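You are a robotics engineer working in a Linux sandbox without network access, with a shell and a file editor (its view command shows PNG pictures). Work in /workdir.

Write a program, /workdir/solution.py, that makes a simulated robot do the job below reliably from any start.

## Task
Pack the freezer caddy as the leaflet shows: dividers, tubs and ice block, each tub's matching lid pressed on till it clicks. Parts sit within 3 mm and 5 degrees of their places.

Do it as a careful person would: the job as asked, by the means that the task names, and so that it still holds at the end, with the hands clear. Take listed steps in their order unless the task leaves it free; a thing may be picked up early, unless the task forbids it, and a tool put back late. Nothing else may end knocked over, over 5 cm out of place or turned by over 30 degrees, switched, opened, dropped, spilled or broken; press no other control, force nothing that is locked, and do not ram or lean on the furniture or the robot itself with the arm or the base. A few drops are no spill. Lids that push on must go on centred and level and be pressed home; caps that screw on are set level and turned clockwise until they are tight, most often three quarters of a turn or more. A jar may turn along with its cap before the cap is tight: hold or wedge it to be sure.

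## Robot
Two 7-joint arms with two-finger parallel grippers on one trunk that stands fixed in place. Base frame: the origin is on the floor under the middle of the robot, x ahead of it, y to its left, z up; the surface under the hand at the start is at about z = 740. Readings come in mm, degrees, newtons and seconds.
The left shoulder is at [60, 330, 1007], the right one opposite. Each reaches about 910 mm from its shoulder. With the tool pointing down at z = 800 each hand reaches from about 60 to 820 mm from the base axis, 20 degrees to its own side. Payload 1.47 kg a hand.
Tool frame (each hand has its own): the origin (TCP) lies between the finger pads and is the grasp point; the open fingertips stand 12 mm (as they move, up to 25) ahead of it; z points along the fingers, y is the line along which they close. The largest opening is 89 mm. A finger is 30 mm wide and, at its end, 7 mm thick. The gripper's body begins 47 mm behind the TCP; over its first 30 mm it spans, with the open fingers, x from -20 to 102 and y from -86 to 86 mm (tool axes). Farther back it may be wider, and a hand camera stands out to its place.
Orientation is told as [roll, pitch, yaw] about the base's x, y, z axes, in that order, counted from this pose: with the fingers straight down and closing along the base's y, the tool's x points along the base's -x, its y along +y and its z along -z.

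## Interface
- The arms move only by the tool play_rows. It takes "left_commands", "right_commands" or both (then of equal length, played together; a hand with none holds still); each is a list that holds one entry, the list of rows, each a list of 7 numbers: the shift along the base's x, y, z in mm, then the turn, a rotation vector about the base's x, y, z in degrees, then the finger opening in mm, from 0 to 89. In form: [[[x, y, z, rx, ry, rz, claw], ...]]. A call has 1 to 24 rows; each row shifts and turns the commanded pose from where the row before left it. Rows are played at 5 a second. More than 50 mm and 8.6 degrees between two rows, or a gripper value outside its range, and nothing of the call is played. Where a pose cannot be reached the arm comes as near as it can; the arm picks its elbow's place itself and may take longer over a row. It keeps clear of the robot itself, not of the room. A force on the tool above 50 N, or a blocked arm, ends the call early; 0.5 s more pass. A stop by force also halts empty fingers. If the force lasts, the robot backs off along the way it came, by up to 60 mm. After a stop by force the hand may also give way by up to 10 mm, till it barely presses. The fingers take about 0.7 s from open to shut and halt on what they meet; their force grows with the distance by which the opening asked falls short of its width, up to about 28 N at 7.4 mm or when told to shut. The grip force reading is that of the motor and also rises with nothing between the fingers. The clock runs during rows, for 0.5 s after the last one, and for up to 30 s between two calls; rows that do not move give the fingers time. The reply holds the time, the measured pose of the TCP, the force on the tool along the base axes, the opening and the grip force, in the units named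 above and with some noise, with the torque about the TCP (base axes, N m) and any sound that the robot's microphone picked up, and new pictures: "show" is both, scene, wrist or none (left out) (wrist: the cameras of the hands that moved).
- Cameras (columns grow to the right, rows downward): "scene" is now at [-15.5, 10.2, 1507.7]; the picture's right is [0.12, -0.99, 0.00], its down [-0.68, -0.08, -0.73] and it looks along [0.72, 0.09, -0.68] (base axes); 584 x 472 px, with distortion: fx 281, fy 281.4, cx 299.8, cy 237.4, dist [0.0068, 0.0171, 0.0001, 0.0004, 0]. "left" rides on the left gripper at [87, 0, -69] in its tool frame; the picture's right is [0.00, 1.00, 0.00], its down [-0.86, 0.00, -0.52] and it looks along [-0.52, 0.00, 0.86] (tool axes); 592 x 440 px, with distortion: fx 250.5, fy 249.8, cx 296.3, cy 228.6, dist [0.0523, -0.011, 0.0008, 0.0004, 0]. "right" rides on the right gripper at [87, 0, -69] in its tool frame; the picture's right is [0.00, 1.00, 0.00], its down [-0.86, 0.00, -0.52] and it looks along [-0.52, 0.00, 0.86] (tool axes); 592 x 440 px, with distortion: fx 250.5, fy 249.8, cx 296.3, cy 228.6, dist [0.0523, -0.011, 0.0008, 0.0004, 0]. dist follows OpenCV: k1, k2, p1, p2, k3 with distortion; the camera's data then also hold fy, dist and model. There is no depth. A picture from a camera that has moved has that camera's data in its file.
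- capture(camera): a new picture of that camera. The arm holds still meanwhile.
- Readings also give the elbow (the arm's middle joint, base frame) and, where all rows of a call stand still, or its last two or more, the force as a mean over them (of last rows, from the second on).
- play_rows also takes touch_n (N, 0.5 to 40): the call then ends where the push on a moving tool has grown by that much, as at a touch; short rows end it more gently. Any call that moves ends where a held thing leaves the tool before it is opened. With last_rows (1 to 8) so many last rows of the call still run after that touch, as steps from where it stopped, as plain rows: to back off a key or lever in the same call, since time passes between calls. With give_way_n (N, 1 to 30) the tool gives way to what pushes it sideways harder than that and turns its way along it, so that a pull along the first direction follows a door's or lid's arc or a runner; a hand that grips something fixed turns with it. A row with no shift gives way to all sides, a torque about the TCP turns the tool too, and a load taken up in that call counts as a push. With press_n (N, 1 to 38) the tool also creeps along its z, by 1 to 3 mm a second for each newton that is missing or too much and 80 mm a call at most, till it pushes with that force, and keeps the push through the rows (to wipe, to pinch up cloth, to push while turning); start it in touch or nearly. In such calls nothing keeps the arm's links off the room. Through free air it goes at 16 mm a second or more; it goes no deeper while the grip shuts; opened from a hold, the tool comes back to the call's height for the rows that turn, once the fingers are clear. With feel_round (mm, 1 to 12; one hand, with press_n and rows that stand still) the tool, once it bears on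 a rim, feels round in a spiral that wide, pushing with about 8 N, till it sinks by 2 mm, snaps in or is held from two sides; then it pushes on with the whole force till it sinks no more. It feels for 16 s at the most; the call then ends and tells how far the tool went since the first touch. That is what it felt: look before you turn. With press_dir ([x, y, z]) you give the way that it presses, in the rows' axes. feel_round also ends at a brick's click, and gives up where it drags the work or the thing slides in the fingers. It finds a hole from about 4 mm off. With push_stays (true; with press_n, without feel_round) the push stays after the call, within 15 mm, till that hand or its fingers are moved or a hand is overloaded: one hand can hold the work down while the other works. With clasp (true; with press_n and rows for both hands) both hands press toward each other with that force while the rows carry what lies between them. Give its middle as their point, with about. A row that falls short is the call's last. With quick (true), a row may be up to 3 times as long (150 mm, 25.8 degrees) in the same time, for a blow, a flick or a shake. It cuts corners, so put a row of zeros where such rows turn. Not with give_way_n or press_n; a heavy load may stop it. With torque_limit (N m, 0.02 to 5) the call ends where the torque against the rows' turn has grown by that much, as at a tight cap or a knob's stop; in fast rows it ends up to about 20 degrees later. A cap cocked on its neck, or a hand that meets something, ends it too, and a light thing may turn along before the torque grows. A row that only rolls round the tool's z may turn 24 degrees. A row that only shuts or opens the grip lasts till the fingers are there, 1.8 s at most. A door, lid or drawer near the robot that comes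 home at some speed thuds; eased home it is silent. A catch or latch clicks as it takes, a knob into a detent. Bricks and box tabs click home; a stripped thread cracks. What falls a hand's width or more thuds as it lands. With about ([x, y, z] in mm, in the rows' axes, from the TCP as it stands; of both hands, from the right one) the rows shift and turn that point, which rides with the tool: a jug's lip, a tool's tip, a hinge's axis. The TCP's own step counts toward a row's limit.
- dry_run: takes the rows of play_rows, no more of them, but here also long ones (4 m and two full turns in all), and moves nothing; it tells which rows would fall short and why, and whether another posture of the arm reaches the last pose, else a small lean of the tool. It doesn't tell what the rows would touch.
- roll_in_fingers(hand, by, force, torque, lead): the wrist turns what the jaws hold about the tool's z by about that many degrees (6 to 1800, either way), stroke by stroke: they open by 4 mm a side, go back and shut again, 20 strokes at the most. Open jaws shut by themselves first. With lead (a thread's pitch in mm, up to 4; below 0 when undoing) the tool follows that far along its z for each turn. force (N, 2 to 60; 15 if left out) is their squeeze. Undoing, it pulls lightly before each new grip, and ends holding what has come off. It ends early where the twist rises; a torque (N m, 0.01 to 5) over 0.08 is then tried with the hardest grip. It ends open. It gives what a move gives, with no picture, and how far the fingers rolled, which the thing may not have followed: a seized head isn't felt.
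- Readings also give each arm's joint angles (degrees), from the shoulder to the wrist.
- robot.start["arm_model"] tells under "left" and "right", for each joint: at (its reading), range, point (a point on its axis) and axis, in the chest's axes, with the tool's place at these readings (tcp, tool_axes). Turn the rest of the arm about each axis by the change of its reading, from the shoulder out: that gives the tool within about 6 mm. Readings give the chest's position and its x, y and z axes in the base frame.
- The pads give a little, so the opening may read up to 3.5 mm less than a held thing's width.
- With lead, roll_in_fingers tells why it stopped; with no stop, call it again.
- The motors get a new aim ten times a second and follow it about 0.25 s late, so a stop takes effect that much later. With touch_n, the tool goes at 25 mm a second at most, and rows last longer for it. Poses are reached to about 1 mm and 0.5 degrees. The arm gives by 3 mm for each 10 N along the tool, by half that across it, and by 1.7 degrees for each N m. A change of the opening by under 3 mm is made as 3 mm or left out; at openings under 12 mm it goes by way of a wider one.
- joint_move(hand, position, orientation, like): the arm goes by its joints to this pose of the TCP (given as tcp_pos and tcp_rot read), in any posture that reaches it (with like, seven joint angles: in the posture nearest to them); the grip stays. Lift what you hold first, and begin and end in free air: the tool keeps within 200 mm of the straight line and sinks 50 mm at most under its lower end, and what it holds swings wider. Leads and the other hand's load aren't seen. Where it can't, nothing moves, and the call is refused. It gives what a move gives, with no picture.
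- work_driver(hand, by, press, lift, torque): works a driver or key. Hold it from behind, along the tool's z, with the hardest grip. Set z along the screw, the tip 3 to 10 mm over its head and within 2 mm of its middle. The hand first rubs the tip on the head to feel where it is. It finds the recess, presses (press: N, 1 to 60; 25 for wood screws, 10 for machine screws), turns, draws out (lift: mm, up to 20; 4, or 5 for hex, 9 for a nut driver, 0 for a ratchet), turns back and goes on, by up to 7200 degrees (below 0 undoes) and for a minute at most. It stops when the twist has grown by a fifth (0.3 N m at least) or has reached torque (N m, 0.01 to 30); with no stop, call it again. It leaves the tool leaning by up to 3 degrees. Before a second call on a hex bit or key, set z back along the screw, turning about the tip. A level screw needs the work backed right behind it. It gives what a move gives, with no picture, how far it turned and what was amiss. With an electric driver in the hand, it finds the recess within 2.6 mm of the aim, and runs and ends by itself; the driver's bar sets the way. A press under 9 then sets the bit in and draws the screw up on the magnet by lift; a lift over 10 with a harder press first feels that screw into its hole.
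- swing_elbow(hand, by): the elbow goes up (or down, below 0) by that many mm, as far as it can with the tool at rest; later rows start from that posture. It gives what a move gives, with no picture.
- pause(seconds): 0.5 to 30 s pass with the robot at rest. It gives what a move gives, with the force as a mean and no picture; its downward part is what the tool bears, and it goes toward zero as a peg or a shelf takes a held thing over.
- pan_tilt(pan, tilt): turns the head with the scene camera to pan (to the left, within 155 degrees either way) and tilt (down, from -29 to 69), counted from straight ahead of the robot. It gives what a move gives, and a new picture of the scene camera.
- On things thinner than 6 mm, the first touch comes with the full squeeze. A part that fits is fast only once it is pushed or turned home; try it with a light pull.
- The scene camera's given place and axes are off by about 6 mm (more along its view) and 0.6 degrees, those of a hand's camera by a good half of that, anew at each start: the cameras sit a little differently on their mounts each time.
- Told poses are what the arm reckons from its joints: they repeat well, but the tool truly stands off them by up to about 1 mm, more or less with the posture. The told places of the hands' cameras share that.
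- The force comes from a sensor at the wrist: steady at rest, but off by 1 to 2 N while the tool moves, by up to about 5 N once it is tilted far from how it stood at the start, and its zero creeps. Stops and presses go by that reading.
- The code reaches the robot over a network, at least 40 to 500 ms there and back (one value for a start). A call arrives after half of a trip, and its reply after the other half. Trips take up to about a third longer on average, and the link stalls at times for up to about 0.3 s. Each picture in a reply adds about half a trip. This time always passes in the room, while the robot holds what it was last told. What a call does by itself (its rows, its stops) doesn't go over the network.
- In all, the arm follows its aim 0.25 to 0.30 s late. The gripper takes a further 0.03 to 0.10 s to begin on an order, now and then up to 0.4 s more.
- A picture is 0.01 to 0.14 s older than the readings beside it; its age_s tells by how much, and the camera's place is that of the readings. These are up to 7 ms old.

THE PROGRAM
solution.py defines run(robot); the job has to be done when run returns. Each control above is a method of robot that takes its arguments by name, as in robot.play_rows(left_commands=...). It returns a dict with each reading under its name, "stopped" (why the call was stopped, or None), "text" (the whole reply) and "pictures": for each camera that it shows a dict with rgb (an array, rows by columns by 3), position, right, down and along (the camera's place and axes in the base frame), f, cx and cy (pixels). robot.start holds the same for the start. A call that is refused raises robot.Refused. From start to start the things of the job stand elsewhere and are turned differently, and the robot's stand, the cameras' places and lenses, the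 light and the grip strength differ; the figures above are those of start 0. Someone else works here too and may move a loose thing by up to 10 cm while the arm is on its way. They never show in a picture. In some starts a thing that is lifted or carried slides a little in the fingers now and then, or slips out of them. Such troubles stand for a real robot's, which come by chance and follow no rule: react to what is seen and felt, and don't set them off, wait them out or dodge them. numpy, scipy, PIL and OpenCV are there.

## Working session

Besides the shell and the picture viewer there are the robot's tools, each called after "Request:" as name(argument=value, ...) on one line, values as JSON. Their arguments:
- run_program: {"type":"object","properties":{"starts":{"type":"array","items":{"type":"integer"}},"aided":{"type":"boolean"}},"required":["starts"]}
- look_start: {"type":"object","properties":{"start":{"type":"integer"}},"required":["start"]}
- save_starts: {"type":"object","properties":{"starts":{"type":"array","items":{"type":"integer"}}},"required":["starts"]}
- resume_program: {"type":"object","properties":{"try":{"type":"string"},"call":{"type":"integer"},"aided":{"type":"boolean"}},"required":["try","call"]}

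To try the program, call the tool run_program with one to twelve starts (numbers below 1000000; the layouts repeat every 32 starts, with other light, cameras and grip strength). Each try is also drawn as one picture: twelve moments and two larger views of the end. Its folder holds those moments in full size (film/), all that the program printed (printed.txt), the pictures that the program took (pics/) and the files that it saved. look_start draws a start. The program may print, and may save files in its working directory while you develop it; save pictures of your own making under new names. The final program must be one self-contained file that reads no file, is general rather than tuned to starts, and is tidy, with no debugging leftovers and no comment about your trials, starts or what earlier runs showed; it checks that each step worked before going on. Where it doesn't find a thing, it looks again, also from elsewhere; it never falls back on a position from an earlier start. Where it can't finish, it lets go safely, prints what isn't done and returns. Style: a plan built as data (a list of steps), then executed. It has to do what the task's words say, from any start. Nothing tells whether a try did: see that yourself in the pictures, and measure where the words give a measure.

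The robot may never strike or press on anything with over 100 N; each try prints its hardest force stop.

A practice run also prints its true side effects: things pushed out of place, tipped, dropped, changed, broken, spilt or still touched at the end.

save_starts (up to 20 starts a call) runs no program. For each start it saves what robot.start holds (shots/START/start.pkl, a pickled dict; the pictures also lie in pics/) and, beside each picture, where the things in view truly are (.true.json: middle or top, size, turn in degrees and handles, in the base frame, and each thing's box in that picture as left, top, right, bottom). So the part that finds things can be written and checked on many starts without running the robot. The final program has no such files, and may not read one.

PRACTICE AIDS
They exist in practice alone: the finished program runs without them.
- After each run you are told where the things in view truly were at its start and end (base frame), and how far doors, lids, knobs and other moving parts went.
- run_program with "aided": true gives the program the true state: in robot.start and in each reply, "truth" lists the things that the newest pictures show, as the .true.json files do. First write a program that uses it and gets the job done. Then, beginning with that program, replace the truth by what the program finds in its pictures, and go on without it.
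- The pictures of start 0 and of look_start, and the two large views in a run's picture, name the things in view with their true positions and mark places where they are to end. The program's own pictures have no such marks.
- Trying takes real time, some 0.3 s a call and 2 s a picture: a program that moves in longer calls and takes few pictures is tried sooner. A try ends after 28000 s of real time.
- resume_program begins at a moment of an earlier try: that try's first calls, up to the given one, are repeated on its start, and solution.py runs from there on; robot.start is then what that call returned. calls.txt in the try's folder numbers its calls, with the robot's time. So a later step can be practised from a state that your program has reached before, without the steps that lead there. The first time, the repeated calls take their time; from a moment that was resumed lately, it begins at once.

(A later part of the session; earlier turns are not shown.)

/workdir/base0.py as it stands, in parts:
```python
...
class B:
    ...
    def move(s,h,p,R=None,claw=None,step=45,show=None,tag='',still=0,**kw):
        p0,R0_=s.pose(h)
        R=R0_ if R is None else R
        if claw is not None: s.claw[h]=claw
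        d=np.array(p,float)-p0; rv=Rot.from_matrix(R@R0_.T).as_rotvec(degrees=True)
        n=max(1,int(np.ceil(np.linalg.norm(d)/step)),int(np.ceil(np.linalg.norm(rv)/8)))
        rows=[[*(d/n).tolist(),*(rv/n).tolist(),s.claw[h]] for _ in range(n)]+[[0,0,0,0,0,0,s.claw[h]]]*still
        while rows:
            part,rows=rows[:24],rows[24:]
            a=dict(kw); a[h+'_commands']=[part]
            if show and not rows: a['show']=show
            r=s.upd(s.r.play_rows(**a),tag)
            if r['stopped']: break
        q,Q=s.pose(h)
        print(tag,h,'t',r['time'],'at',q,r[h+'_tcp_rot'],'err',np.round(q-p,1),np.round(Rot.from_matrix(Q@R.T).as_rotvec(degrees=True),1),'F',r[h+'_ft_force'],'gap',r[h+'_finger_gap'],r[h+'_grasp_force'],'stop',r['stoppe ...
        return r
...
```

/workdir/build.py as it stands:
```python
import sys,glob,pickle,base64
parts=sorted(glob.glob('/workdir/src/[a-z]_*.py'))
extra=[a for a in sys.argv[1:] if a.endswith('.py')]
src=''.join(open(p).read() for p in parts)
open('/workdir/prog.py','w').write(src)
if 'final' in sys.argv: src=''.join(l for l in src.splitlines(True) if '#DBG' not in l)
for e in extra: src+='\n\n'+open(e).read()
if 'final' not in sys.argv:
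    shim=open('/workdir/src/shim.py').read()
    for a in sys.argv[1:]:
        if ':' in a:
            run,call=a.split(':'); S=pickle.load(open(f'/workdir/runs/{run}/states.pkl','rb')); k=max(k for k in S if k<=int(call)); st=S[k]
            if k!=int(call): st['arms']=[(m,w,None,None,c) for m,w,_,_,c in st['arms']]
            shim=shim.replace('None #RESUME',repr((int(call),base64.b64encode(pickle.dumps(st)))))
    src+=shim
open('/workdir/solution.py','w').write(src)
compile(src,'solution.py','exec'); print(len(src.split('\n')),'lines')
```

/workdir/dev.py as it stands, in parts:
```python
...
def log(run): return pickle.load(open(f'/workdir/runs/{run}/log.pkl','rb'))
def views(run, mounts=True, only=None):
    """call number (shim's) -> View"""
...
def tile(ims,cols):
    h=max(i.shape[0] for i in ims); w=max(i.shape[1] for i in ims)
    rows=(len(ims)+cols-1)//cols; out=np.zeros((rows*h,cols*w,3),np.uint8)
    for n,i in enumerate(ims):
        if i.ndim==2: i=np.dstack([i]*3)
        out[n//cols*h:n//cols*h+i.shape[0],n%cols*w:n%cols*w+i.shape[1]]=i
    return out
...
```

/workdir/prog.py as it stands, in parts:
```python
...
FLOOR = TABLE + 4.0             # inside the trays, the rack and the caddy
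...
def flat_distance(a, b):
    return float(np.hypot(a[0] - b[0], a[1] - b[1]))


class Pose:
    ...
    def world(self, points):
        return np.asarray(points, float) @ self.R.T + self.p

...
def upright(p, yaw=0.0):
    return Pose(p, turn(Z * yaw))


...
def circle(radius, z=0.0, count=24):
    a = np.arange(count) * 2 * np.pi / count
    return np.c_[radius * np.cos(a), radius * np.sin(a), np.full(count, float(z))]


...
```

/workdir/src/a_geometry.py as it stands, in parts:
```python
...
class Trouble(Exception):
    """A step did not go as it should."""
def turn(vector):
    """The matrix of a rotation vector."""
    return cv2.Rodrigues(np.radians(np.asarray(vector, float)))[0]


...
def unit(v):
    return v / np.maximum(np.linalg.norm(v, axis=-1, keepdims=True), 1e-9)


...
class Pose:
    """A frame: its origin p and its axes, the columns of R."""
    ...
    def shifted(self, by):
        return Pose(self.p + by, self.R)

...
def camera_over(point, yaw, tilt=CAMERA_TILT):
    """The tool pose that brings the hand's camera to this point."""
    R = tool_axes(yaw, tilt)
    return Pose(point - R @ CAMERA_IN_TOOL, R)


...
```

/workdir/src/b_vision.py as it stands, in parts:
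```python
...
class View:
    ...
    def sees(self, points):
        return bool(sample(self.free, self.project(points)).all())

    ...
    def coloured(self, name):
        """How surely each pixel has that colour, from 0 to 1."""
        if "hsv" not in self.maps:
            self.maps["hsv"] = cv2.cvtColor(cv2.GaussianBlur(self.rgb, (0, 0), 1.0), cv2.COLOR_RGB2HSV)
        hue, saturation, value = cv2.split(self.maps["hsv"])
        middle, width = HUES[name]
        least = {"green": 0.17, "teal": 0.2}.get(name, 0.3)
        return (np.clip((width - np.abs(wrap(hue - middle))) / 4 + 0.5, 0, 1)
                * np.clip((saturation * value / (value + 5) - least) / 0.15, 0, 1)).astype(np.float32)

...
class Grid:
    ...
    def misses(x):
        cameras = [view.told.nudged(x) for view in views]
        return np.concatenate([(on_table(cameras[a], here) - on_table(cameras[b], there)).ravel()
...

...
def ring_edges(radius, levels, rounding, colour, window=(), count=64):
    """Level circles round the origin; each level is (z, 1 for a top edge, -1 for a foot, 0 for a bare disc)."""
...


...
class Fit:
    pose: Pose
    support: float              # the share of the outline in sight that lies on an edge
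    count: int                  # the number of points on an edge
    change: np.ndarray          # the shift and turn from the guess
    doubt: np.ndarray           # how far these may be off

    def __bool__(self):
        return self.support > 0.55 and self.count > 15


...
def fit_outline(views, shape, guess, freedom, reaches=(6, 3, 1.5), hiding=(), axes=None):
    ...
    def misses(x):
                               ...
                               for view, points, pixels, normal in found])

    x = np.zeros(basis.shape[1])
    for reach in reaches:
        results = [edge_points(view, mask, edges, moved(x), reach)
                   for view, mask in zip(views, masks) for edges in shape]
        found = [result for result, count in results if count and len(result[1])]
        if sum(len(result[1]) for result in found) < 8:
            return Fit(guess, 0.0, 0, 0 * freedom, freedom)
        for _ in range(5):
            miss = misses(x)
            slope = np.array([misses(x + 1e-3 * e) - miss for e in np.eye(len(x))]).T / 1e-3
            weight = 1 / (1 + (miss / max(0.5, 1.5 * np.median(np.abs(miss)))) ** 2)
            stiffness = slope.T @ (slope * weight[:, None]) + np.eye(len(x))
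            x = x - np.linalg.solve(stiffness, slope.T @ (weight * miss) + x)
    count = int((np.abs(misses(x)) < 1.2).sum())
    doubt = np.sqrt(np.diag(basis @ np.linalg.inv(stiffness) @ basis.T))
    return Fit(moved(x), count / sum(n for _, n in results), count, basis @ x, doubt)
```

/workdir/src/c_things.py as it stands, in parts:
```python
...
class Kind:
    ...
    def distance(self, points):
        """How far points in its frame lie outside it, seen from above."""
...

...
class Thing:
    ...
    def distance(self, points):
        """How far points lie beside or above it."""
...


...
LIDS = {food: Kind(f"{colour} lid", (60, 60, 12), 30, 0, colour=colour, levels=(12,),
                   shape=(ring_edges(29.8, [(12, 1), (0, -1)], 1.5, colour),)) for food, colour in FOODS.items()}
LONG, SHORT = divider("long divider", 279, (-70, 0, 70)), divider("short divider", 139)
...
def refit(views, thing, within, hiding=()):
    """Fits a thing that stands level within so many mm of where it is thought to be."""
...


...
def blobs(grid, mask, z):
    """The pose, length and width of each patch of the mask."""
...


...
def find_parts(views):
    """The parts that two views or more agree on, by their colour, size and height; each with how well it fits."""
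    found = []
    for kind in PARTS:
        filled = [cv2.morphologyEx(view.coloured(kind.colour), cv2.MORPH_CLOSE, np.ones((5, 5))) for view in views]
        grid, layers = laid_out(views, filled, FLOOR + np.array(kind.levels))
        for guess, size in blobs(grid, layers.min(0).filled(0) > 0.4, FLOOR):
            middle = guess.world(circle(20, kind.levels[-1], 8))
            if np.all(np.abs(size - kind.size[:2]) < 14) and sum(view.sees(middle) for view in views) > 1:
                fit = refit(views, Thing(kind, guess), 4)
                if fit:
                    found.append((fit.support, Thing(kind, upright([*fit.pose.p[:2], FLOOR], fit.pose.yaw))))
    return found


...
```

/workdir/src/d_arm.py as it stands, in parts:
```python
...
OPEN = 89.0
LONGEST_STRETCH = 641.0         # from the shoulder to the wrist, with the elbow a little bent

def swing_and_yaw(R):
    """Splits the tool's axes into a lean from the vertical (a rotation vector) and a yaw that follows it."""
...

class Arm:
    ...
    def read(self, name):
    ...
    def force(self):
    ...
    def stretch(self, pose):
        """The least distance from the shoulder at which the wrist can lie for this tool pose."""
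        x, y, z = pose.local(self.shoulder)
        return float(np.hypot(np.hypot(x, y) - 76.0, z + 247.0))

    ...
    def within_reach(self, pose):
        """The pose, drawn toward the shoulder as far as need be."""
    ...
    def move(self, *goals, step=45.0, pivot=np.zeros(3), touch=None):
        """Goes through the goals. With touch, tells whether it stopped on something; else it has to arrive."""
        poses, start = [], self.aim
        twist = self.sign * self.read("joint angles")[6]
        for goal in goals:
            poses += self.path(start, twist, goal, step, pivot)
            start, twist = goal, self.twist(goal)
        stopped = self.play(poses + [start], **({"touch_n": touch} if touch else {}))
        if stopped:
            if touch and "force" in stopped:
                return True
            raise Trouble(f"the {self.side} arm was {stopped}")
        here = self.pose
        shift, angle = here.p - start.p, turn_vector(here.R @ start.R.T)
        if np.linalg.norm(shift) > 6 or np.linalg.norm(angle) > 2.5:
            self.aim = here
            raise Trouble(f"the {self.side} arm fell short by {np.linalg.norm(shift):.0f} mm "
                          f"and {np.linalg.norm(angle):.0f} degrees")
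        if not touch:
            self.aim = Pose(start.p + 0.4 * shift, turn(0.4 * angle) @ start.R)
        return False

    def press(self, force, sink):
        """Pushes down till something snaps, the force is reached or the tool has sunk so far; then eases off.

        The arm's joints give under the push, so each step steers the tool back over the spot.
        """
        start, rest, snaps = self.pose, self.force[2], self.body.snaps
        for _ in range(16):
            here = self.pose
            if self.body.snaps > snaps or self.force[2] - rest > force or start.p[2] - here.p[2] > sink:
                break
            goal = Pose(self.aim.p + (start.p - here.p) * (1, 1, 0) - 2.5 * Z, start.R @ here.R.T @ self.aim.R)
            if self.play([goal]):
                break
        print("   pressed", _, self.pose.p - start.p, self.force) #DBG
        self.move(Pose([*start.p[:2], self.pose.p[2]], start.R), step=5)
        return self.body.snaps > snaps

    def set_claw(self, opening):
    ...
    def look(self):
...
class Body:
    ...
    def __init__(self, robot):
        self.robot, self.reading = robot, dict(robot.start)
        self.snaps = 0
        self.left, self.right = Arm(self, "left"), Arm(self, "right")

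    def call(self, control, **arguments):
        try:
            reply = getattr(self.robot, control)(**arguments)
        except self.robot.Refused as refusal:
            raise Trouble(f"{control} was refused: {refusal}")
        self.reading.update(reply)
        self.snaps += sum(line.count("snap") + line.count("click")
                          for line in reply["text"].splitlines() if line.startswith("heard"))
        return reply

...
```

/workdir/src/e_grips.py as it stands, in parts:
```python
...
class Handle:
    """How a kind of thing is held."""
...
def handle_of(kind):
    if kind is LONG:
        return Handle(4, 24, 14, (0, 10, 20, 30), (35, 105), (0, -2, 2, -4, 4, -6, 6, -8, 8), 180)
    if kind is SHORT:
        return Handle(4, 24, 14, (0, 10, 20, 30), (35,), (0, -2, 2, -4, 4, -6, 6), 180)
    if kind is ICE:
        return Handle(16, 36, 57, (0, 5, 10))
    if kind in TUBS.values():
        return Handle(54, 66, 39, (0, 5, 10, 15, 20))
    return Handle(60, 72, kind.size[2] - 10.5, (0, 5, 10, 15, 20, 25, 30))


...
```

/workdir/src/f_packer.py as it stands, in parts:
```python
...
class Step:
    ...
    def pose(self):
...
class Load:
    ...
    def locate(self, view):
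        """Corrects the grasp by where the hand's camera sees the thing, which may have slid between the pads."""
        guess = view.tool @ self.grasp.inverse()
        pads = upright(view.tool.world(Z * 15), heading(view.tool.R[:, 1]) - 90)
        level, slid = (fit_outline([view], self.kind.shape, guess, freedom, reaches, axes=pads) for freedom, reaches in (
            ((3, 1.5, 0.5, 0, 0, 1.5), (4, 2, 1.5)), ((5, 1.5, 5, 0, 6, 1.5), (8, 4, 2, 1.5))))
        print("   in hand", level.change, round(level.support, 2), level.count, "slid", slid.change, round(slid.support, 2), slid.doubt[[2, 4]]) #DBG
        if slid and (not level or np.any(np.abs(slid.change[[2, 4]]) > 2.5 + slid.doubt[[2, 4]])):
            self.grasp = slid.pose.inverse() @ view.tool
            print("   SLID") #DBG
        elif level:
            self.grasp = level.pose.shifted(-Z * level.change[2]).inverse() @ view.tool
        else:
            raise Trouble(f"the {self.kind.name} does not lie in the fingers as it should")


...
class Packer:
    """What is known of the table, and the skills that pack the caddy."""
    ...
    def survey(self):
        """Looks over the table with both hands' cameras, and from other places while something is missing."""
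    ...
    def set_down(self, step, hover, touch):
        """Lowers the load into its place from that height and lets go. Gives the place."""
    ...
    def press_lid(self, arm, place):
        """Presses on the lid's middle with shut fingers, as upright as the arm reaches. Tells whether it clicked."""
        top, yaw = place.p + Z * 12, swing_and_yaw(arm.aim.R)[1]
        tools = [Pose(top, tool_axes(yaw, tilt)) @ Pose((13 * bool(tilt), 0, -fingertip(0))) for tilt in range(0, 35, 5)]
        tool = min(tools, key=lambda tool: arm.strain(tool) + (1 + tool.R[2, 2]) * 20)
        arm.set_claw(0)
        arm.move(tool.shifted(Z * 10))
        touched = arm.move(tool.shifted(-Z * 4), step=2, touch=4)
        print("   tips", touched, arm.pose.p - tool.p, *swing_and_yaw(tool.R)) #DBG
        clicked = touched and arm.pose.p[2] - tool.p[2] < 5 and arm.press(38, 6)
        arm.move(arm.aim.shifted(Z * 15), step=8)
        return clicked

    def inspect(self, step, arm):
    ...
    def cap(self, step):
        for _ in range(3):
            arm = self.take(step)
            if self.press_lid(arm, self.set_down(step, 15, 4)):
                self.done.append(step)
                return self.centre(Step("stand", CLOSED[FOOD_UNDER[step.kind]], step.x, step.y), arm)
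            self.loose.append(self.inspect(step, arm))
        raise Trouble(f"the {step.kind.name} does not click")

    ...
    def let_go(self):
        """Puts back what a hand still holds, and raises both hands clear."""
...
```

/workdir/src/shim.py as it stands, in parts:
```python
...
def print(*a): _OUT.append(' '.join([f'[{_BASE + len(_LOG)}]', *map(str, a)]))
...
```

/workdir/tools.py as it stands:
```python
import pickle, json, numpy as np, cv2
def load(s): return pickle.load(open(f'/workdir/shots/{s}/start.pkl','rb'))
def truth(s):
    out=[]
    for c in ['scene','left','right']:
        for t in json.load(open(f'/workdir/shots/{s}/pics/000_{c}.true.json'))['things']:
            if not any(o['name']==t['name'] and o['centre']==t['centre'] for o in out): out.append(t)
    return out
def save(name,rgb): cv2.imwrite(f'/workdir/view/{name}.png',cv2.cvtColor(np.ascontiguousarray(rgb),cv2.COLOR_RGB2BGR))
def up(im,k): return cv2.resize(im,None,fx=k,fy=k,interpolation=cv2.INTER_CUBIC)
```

View /workdir/runs/013_start1/film.png

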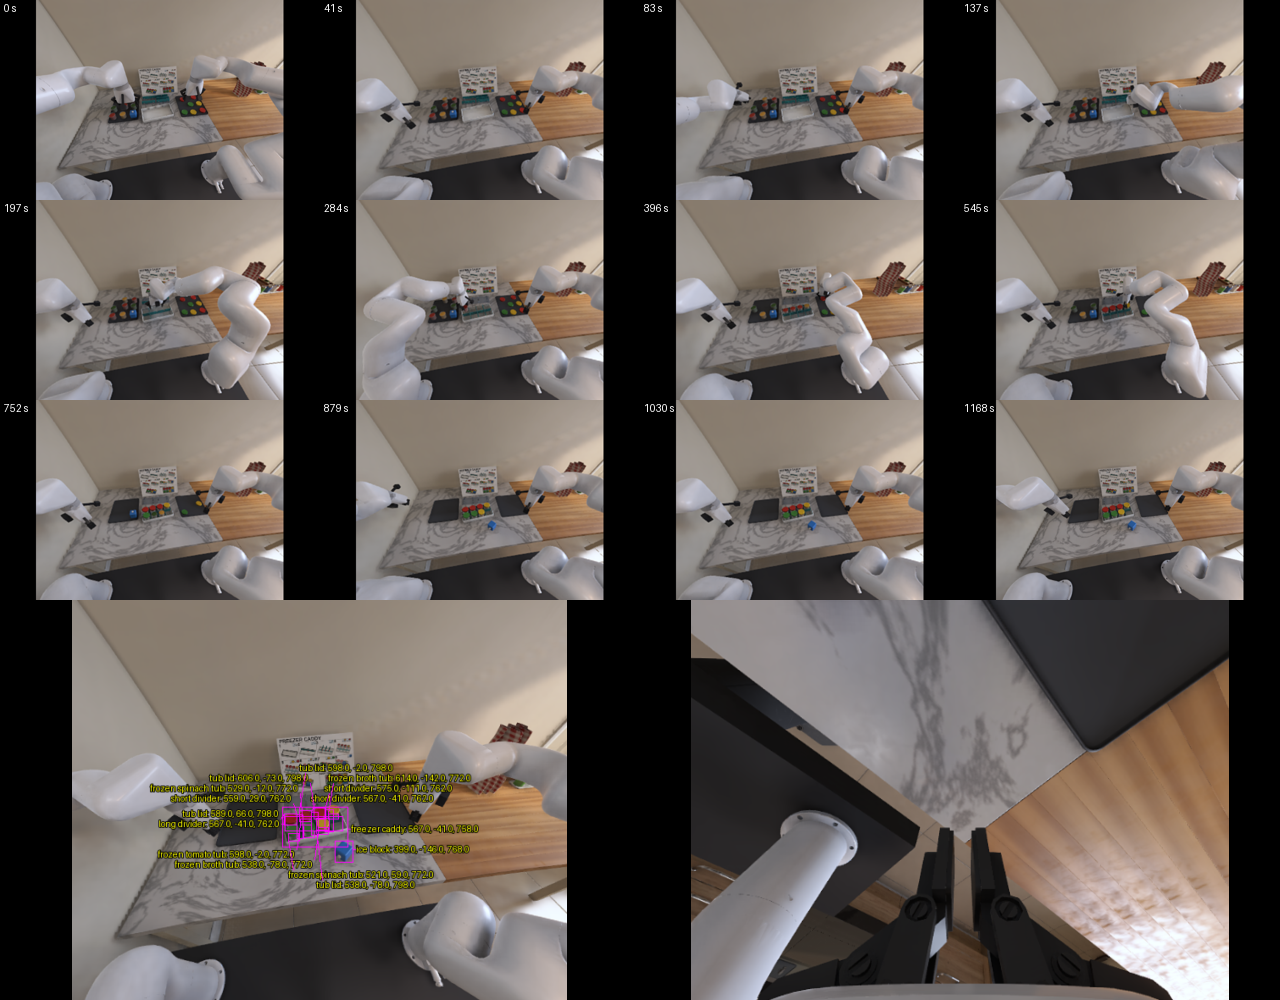

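```bash
cd /workdir && cat > elbow.py <<'E'
import sys
from dev import *
def plot(runs):
    ims=[]
    for run in runs:
        L=log(run); im=np.full((260,1400,3),255,np.uint8); sc=1400/max(len(L),700)
        for y in (330,450,550): cv2.line(im,(0,int(250-(y-200)/2)),(1400,int(250-(y-200)/2)),(200,200,200))
        mx={}
        for side,sg,col in (('left',1,(255,0,0)),('right',-1,(0,0,255))):
            pts=[(i,e[side+'_elbow'],e[side+'_joint angles']) for i,(n,k,e) in enumerate(L) if side+'_elbow' in e]
            cv2.polylines(im,[np.int32([(i*sc,250-(sg*e[1]-200)/2) for i,e,j in pts])],False,col,1)
            cv2.polylines(im,[np.int32([(i*sc,180-j[0]*.4) for i,e,j in pts])],False,tuple(150+c*100//255 for c in col),1)
            i,e,j=max(pts,key=lambda p:sg*p[1][1]); mx[side]=(i,e,min(p[1][2] for p in pts))
        print(run,mx); cv2.putText(im,run,(5,15),0,.5,(0,0,0)); ims.append(im)
    save('a',tile(ims,1))
plot(sys.argv[1:])
E
python3 elbow.py 013_start1 013_start2 013_start3 013_start4
```

```text
013_start1 {'left': (688, [37.0, 547.9, 1209.0], 1069.0), 'right': (643, [-45.1, -482.1, 1240.0], 1072.2)}
013_start2 {'left': (534, [92.1, 626.0, 991.2], 969.8), 'right': (587, [-51.1, -454.0, 1254.0], 1124.1)}
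013_start3 {'left': (314, [88.0, 626.0, 999.1], 979.1), 'right': (403, [95.9, -624.2, 1037.1], 977.1)}
013_start4 {'left': (612, [-15.0, 554.0, 1188.1], 1089.0), 'right': (472, [-54.1, -428.1, 1264.0], 1072.0)}
```

View /workdir/view/a.png

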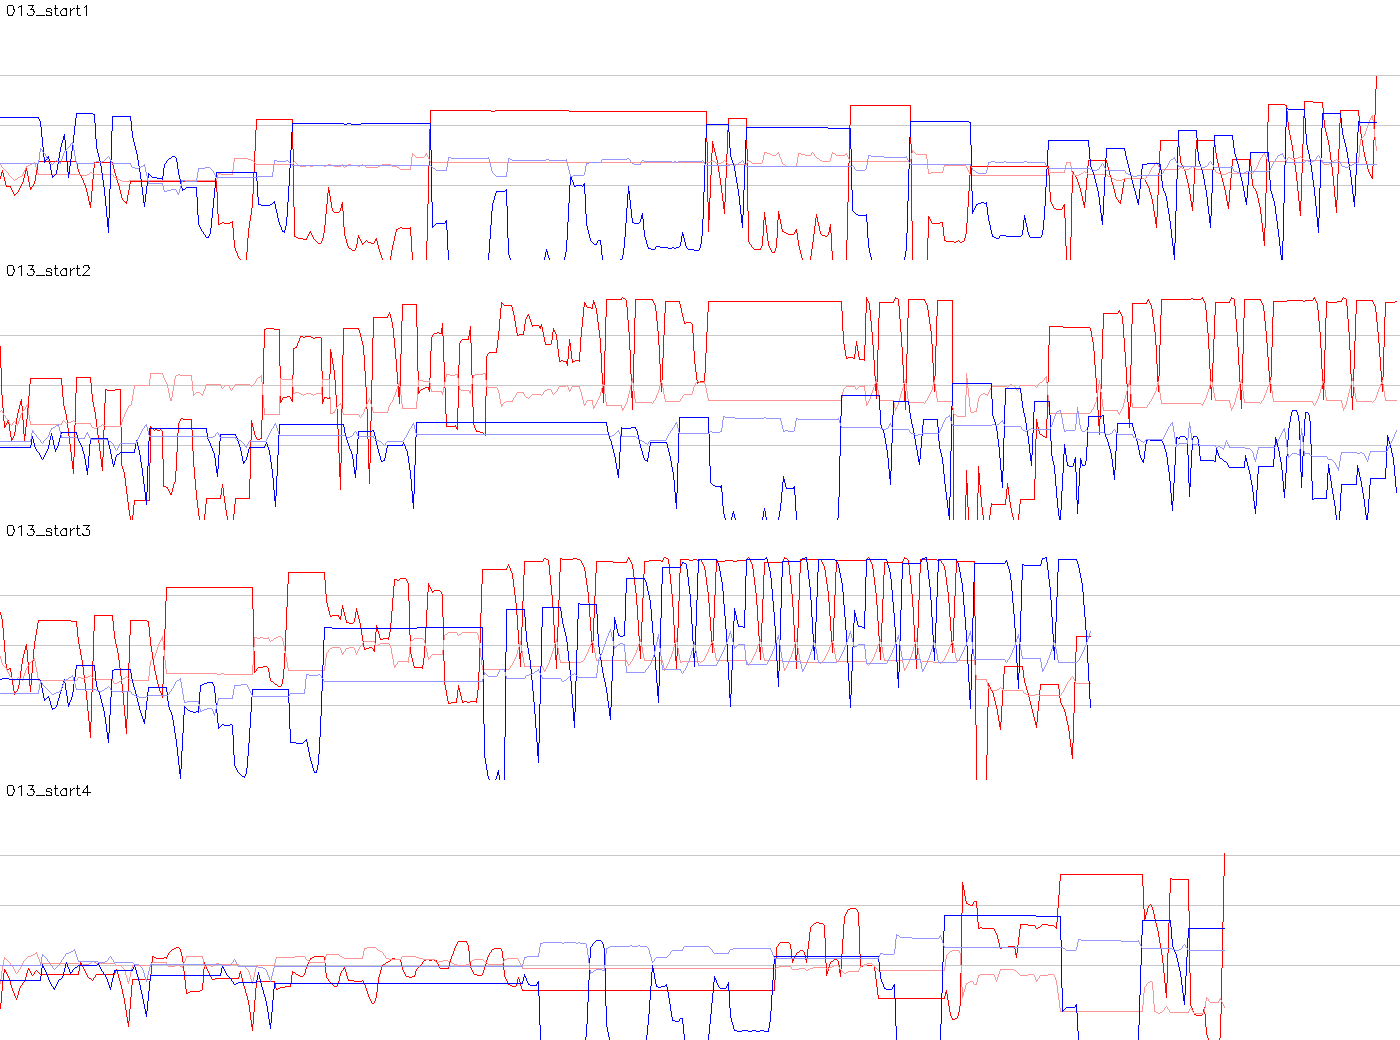

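```bash
cd /workdir
python3 - <<'E'
import re
def sub(f,a,b,n=1):
    s=open(f).read(); assert s.count(a)>=1,(f,a); open(f,'w').write(s.replace(a,b) if n==0 else s.replace(a,b,n))
B,C,D,E_,F='src/b_vision.py','src/c_things.py','src/d_arm.py','src/e_grips.py','src/f_packer.py'
sub(B,'least = {"green": 0.17, "teal": 0.2}','least = {"green": 0.1, "teal": 0.2}')
sub(B,'''    count: int                  # the number of points on an edge
''','''    count: int                  # the number of points on an edge
    witnesses: int              # the number of views that have a fair share of them
''')
sub(B,'return Fit(guess, 0.0, 0, 0 * freedom, freedom)','return Fit(guess, 0.0, 0, 0, 0 * freedom, freedom)')
sub(B,'''    count = int((np.abs(misses(x)) < 1.2).sum())
''','''    hits = Counter(itertools.compress([view for view, points, _, _ in found for _ in points], np.abs(misses(x)) < 1.2))
    count = sum(hits.values())
''')
sub(B,'count, basis @ x, doubt)','count, sum(n > 15 for n in hits.values()), basis @ x, doubt)')
sub(C,'ring_edges(29.8,','ring_edges(29.5,',0)
sub(C,'''        for guess, size in blobs(grid, layers.min(0).filled(0) > 0.4, FLOOR):
            middle = guess.world(circle(20, kind.levels[-1], 8))
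            if np.all(np.abs(size - kind.size[:2]) < 14) and sum(view.sees(middle) for view in views) > 1:
                fit = refit(views, Thing(kind, guess), 4)
                if fit:
                    found.append((fit.support, Thing(kind, upright([*fit.pose.p[:2], FLOOR], fit.pose.yaw))))
''','''        for guess, size in [blob for layer in (layers.min(0), *layers) for blob in blobs(grid, layer.filled(0) > 0.4, FLOOR)]:
            known = any(thing.kind is kind and thing.distance(guess.p) < 4 for _, thing in found)
            if np.all(np.abs(size - kind.size[:2]) < 14) and not known:
                fit = refit(views, Thing(kind, guess), 4)
                if fit.support > 0.7 and fit.witnesses > 1 and abs(fit.pose.p[2] - FLOOR) < 8:
                    found.append((fit.support, Thing(kind, upright([*fit.pose.p[:2], FLOOR], fit.pose.yaw))))
''')
sub(E_,'Handle(4, 24, 14, (0, 10, 20, 30), (35, 105)','Handle(4, 24, 17, (0, 10, 20, 30), (35, 105)')
sub(E_,'Handle(4, 24, 14, (0, 10, 20, 30), (35,)','Handle(4, 24, 16, (0, 10, 20, 30), (24,)')
sub(E_,'Handle(16, 36, 57,','Handle(16, 36, 57.5,')
sub(F,'> 2.5 + slid.doubt[[2, 4]])','> 1.5 + 3 * slid.doubt[[2, 4]])')
E
python3 build.py; cat > m7.py <<'E'
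from dev import *
import time
for run in sys.argv[1:]:
    L=log(run); V=views(run,only=range(39,58)); 
    T={(t['name'],tuple(t['centre'])) for v in V.values() for t in v.truth}
    found=[]; t0=time.time()
    for side in ('left','right'):
        vs=[v for v in V.values() if v.side==side][-4:]
        found+=find_parts(vs)
    loose=[]
    for s,t in sorted(found,key=lambda e:-e[0]):
        if all(o.distance(t.pose.p)>6 for o in loose): loose.append(t); t.s=s
    print(run,len(loose),len(found),'%.1f s'%(time.time()-t0),dict(Counter(t.kind.name for t in loose)),np.sort([t.s for t in loose])[:4])
    print('   err',np.array([min(flat_distance(t.pose.p,c) for n,c in T) for t in loose]).round(0))
E
sed -i '1i import sys' m7.py; python3 m7.py 013_start1 013_start2 013_start3 013_start4
```

```text
1250 lines
013_start1 19 25 7.6 s {'tomato tub': 3, 'spinach tub': 2, 'red lid': 3, 'yellow lid': 2, 'green lid': 2, 'ice block': 1, 'broth tub': 2, 'long divider': 1, 'short divider': 3} [0.86 0.87 0.89 0.9 ]
   err [  1.   1.   1.   1.   1.   0.  92.   1.   1. 179.   0.   1. 106.   0.  98.   1.   1.   0.   0.]
013_start2 19 27 7.3 s {'ice block': 1, 'red lid': 3, 'green lid': 2, 'yellow lid': 2, 'spinach tub': 2, 'tomato tub': 3, 'broth tub': 2, 'short divider': 3, 'long divider': 1} [0.81 0.86 0.87 0.87]
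   err [ 0.  1. 92. 82. 91.  1.  1.  2. 93.  0.  0.  0.  0.  1.  1.  0.  1.  1.  0.]
013_start3 19 24 6.5 s {'broth tub': 2, 'spinach tub': 2, 'red lid': 3, 'yellow lid': 2, 'green lid': 2, 'tomato tub': 3, 'ice block': 1, 'long divider': 1, 'short divider': 3} [0.86 0.87 0.88 0.89]
   err [  0.   0.   3.   2.  92. 120.   0.   1. 119.   1.   2.   0.   0.   0.  86.   1.   1.   1.   1.]
013_start4 19 29 6.9 s {'tomato tub': 3, 'spinach tub': 2, 'green lid': 2, 'red lid': 3, 'yellow lid': 2, 'ice block': 1, 'broth tub': 2, 'short divider': 3, 'long divider': 1} [0.87 0.89 0.9  0.9 ]
   err [  2.   1. 181.   1.   1.  93.  92.  93.   1.   2.   1.   1.   2.   1.   1.   1.   1.   1.   2.]
```

```bash
cd /workdir && cat > sub.py <<'E'
def sub(f,a,b,n=1):
    s=open(f).read(); assert s.count(a)>=1,(f,a); open(f,'w').write(s.replace(a,b) if n==0 else s.replace(a,b,n))
A,B,C,D,E_,F,G='src/a_geometry.py','src/b_vision.py','src/c_things.py','src/d_arm.py','src/e_grips.py','src/f_packer.py','src/g_plan.py'
E
python3 - <<'E'
from sub import *
sub(D,'''            self.aim = Pose(start.p + 0.4 * shift, turn(0.4 * angle) @ start.R)
        return False
''','''            self.aim = Pose(start.p + 0.4 * shift, turn(0.4 * angle) @ start.R)
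        if not touch and step > 20 and len(poses) > 5:
            self.raise_elbow()
        return False

    def raise_elbow(self):
        """The elbow creeps sideways as the arm works, toward the wall or the head. This swings it back up."""
        across = unit(np.cross(Z, self.pose.world(-WRIST * Z) - self.shoulder))
        if abs((self.read("elbow") - self.shoulder) @ across) > 90:
            before = self.read("elbow"), self.pose.p #DBG
            reply = self.body.call("swing_elbow", hand=self.side, by=150)
            print("   elbow", self.side, before[0], self.read("elbow"), self.pose.p - before[1], reply["stopped"]) #DBG
''')
sub(D,'z + 247.0))','z + WRIST))')
sub(D,'LONGEST_STRETCH = 641.0 ','WRIST = 247.0                   # behind the TCP\nLONGEST_STRETCH = 641.0 ')
sub(D,'''        start, rest, snaps = self.pose, self.force[2], self.body.snaps
''','''        start, rest = self.pose, self.force[2]
''')
sub(D,'if self.body.snaps > snaps or','if self.body.clicked or')
sub(D,'''        return self.body.snaps > snaps
''','')
sub(D,'Pushes down till something snaps','Pushes down till something clicks')
sub(D,'        self.snaps = 0\n','        self.clicked = False\n')
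sub(D,'''        self.snaps += sum(line.count("snap") + line.count("click")
                          for line in reply["text"].splitlines() if line.startswith("heard"))
''','''        self.clicked |= any(line.startswith("heard") and ("snap" in line or "click" in line)
                            for line in reply["text"].splitlines())
''')
sub(F,'''        clicked = touched and arm.pose.p[2] - tool.p[2] < 5 and arm.press(38, 6)
        arm.move(arm.aim.shifted(Z * 15), step=8)
        return clicked
''','''        if touched and arm.pose.p[2] - tool.p[2] < 5:
            arm.press(38, 6)
        arm.move(arm.aim.shifted(Z * 15), step=8)
''')
sub(F,' as upright as the arm reaches. Tells whether it clicked."""',' as upright as the arm reaches."""')
sub(F,'''            if self.press_lid(arm, self.set_down(step, 15, 4)):
''','''            self.body.clicked = False
            self.press_lid(arm, self.set_down(step, 15, 4))
            if self.body.clicked:
''')
E
cat > exp5.py <<'E'
def _do(self, step):
    for n in range(2):
        try:
            return getattr(self, step.skill)(step)
        except Trouble as trouble:
            print(f"Trouble with {step}: {trouble}")
            self.let_go()
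            if "left the tool" in str(trouble):
                arm = self.body.left if "left hand" in str(trouble) else self.body.right
                arm.claw = OPEN
                arm.move(arm.within_reach(camera_over(np.r_[arm.pose.p[:2], 1020], swing_and_yaw(arm.aim.R)[1])))
                arm.look()
                print("FELL", [(t["name"], t["centre"], t["tilt"]) for t in self.body.reading["truth"] if t["name"].split()[-1] == step.kind.name.split()[-1]])
            self.plan = [s for s in self.plan if s in self.done or s.kind is step.kind] if 0 else self.plan
            self.missing = lambda: []
            self.survey()
        if step in self.done:
            return
    print("GAVE UP", step)
    if step.skill == "slot": raise Trouble("end")
Packer.do = _do
E
python3 build.py exp5.py
```

```text
1285 lines
```

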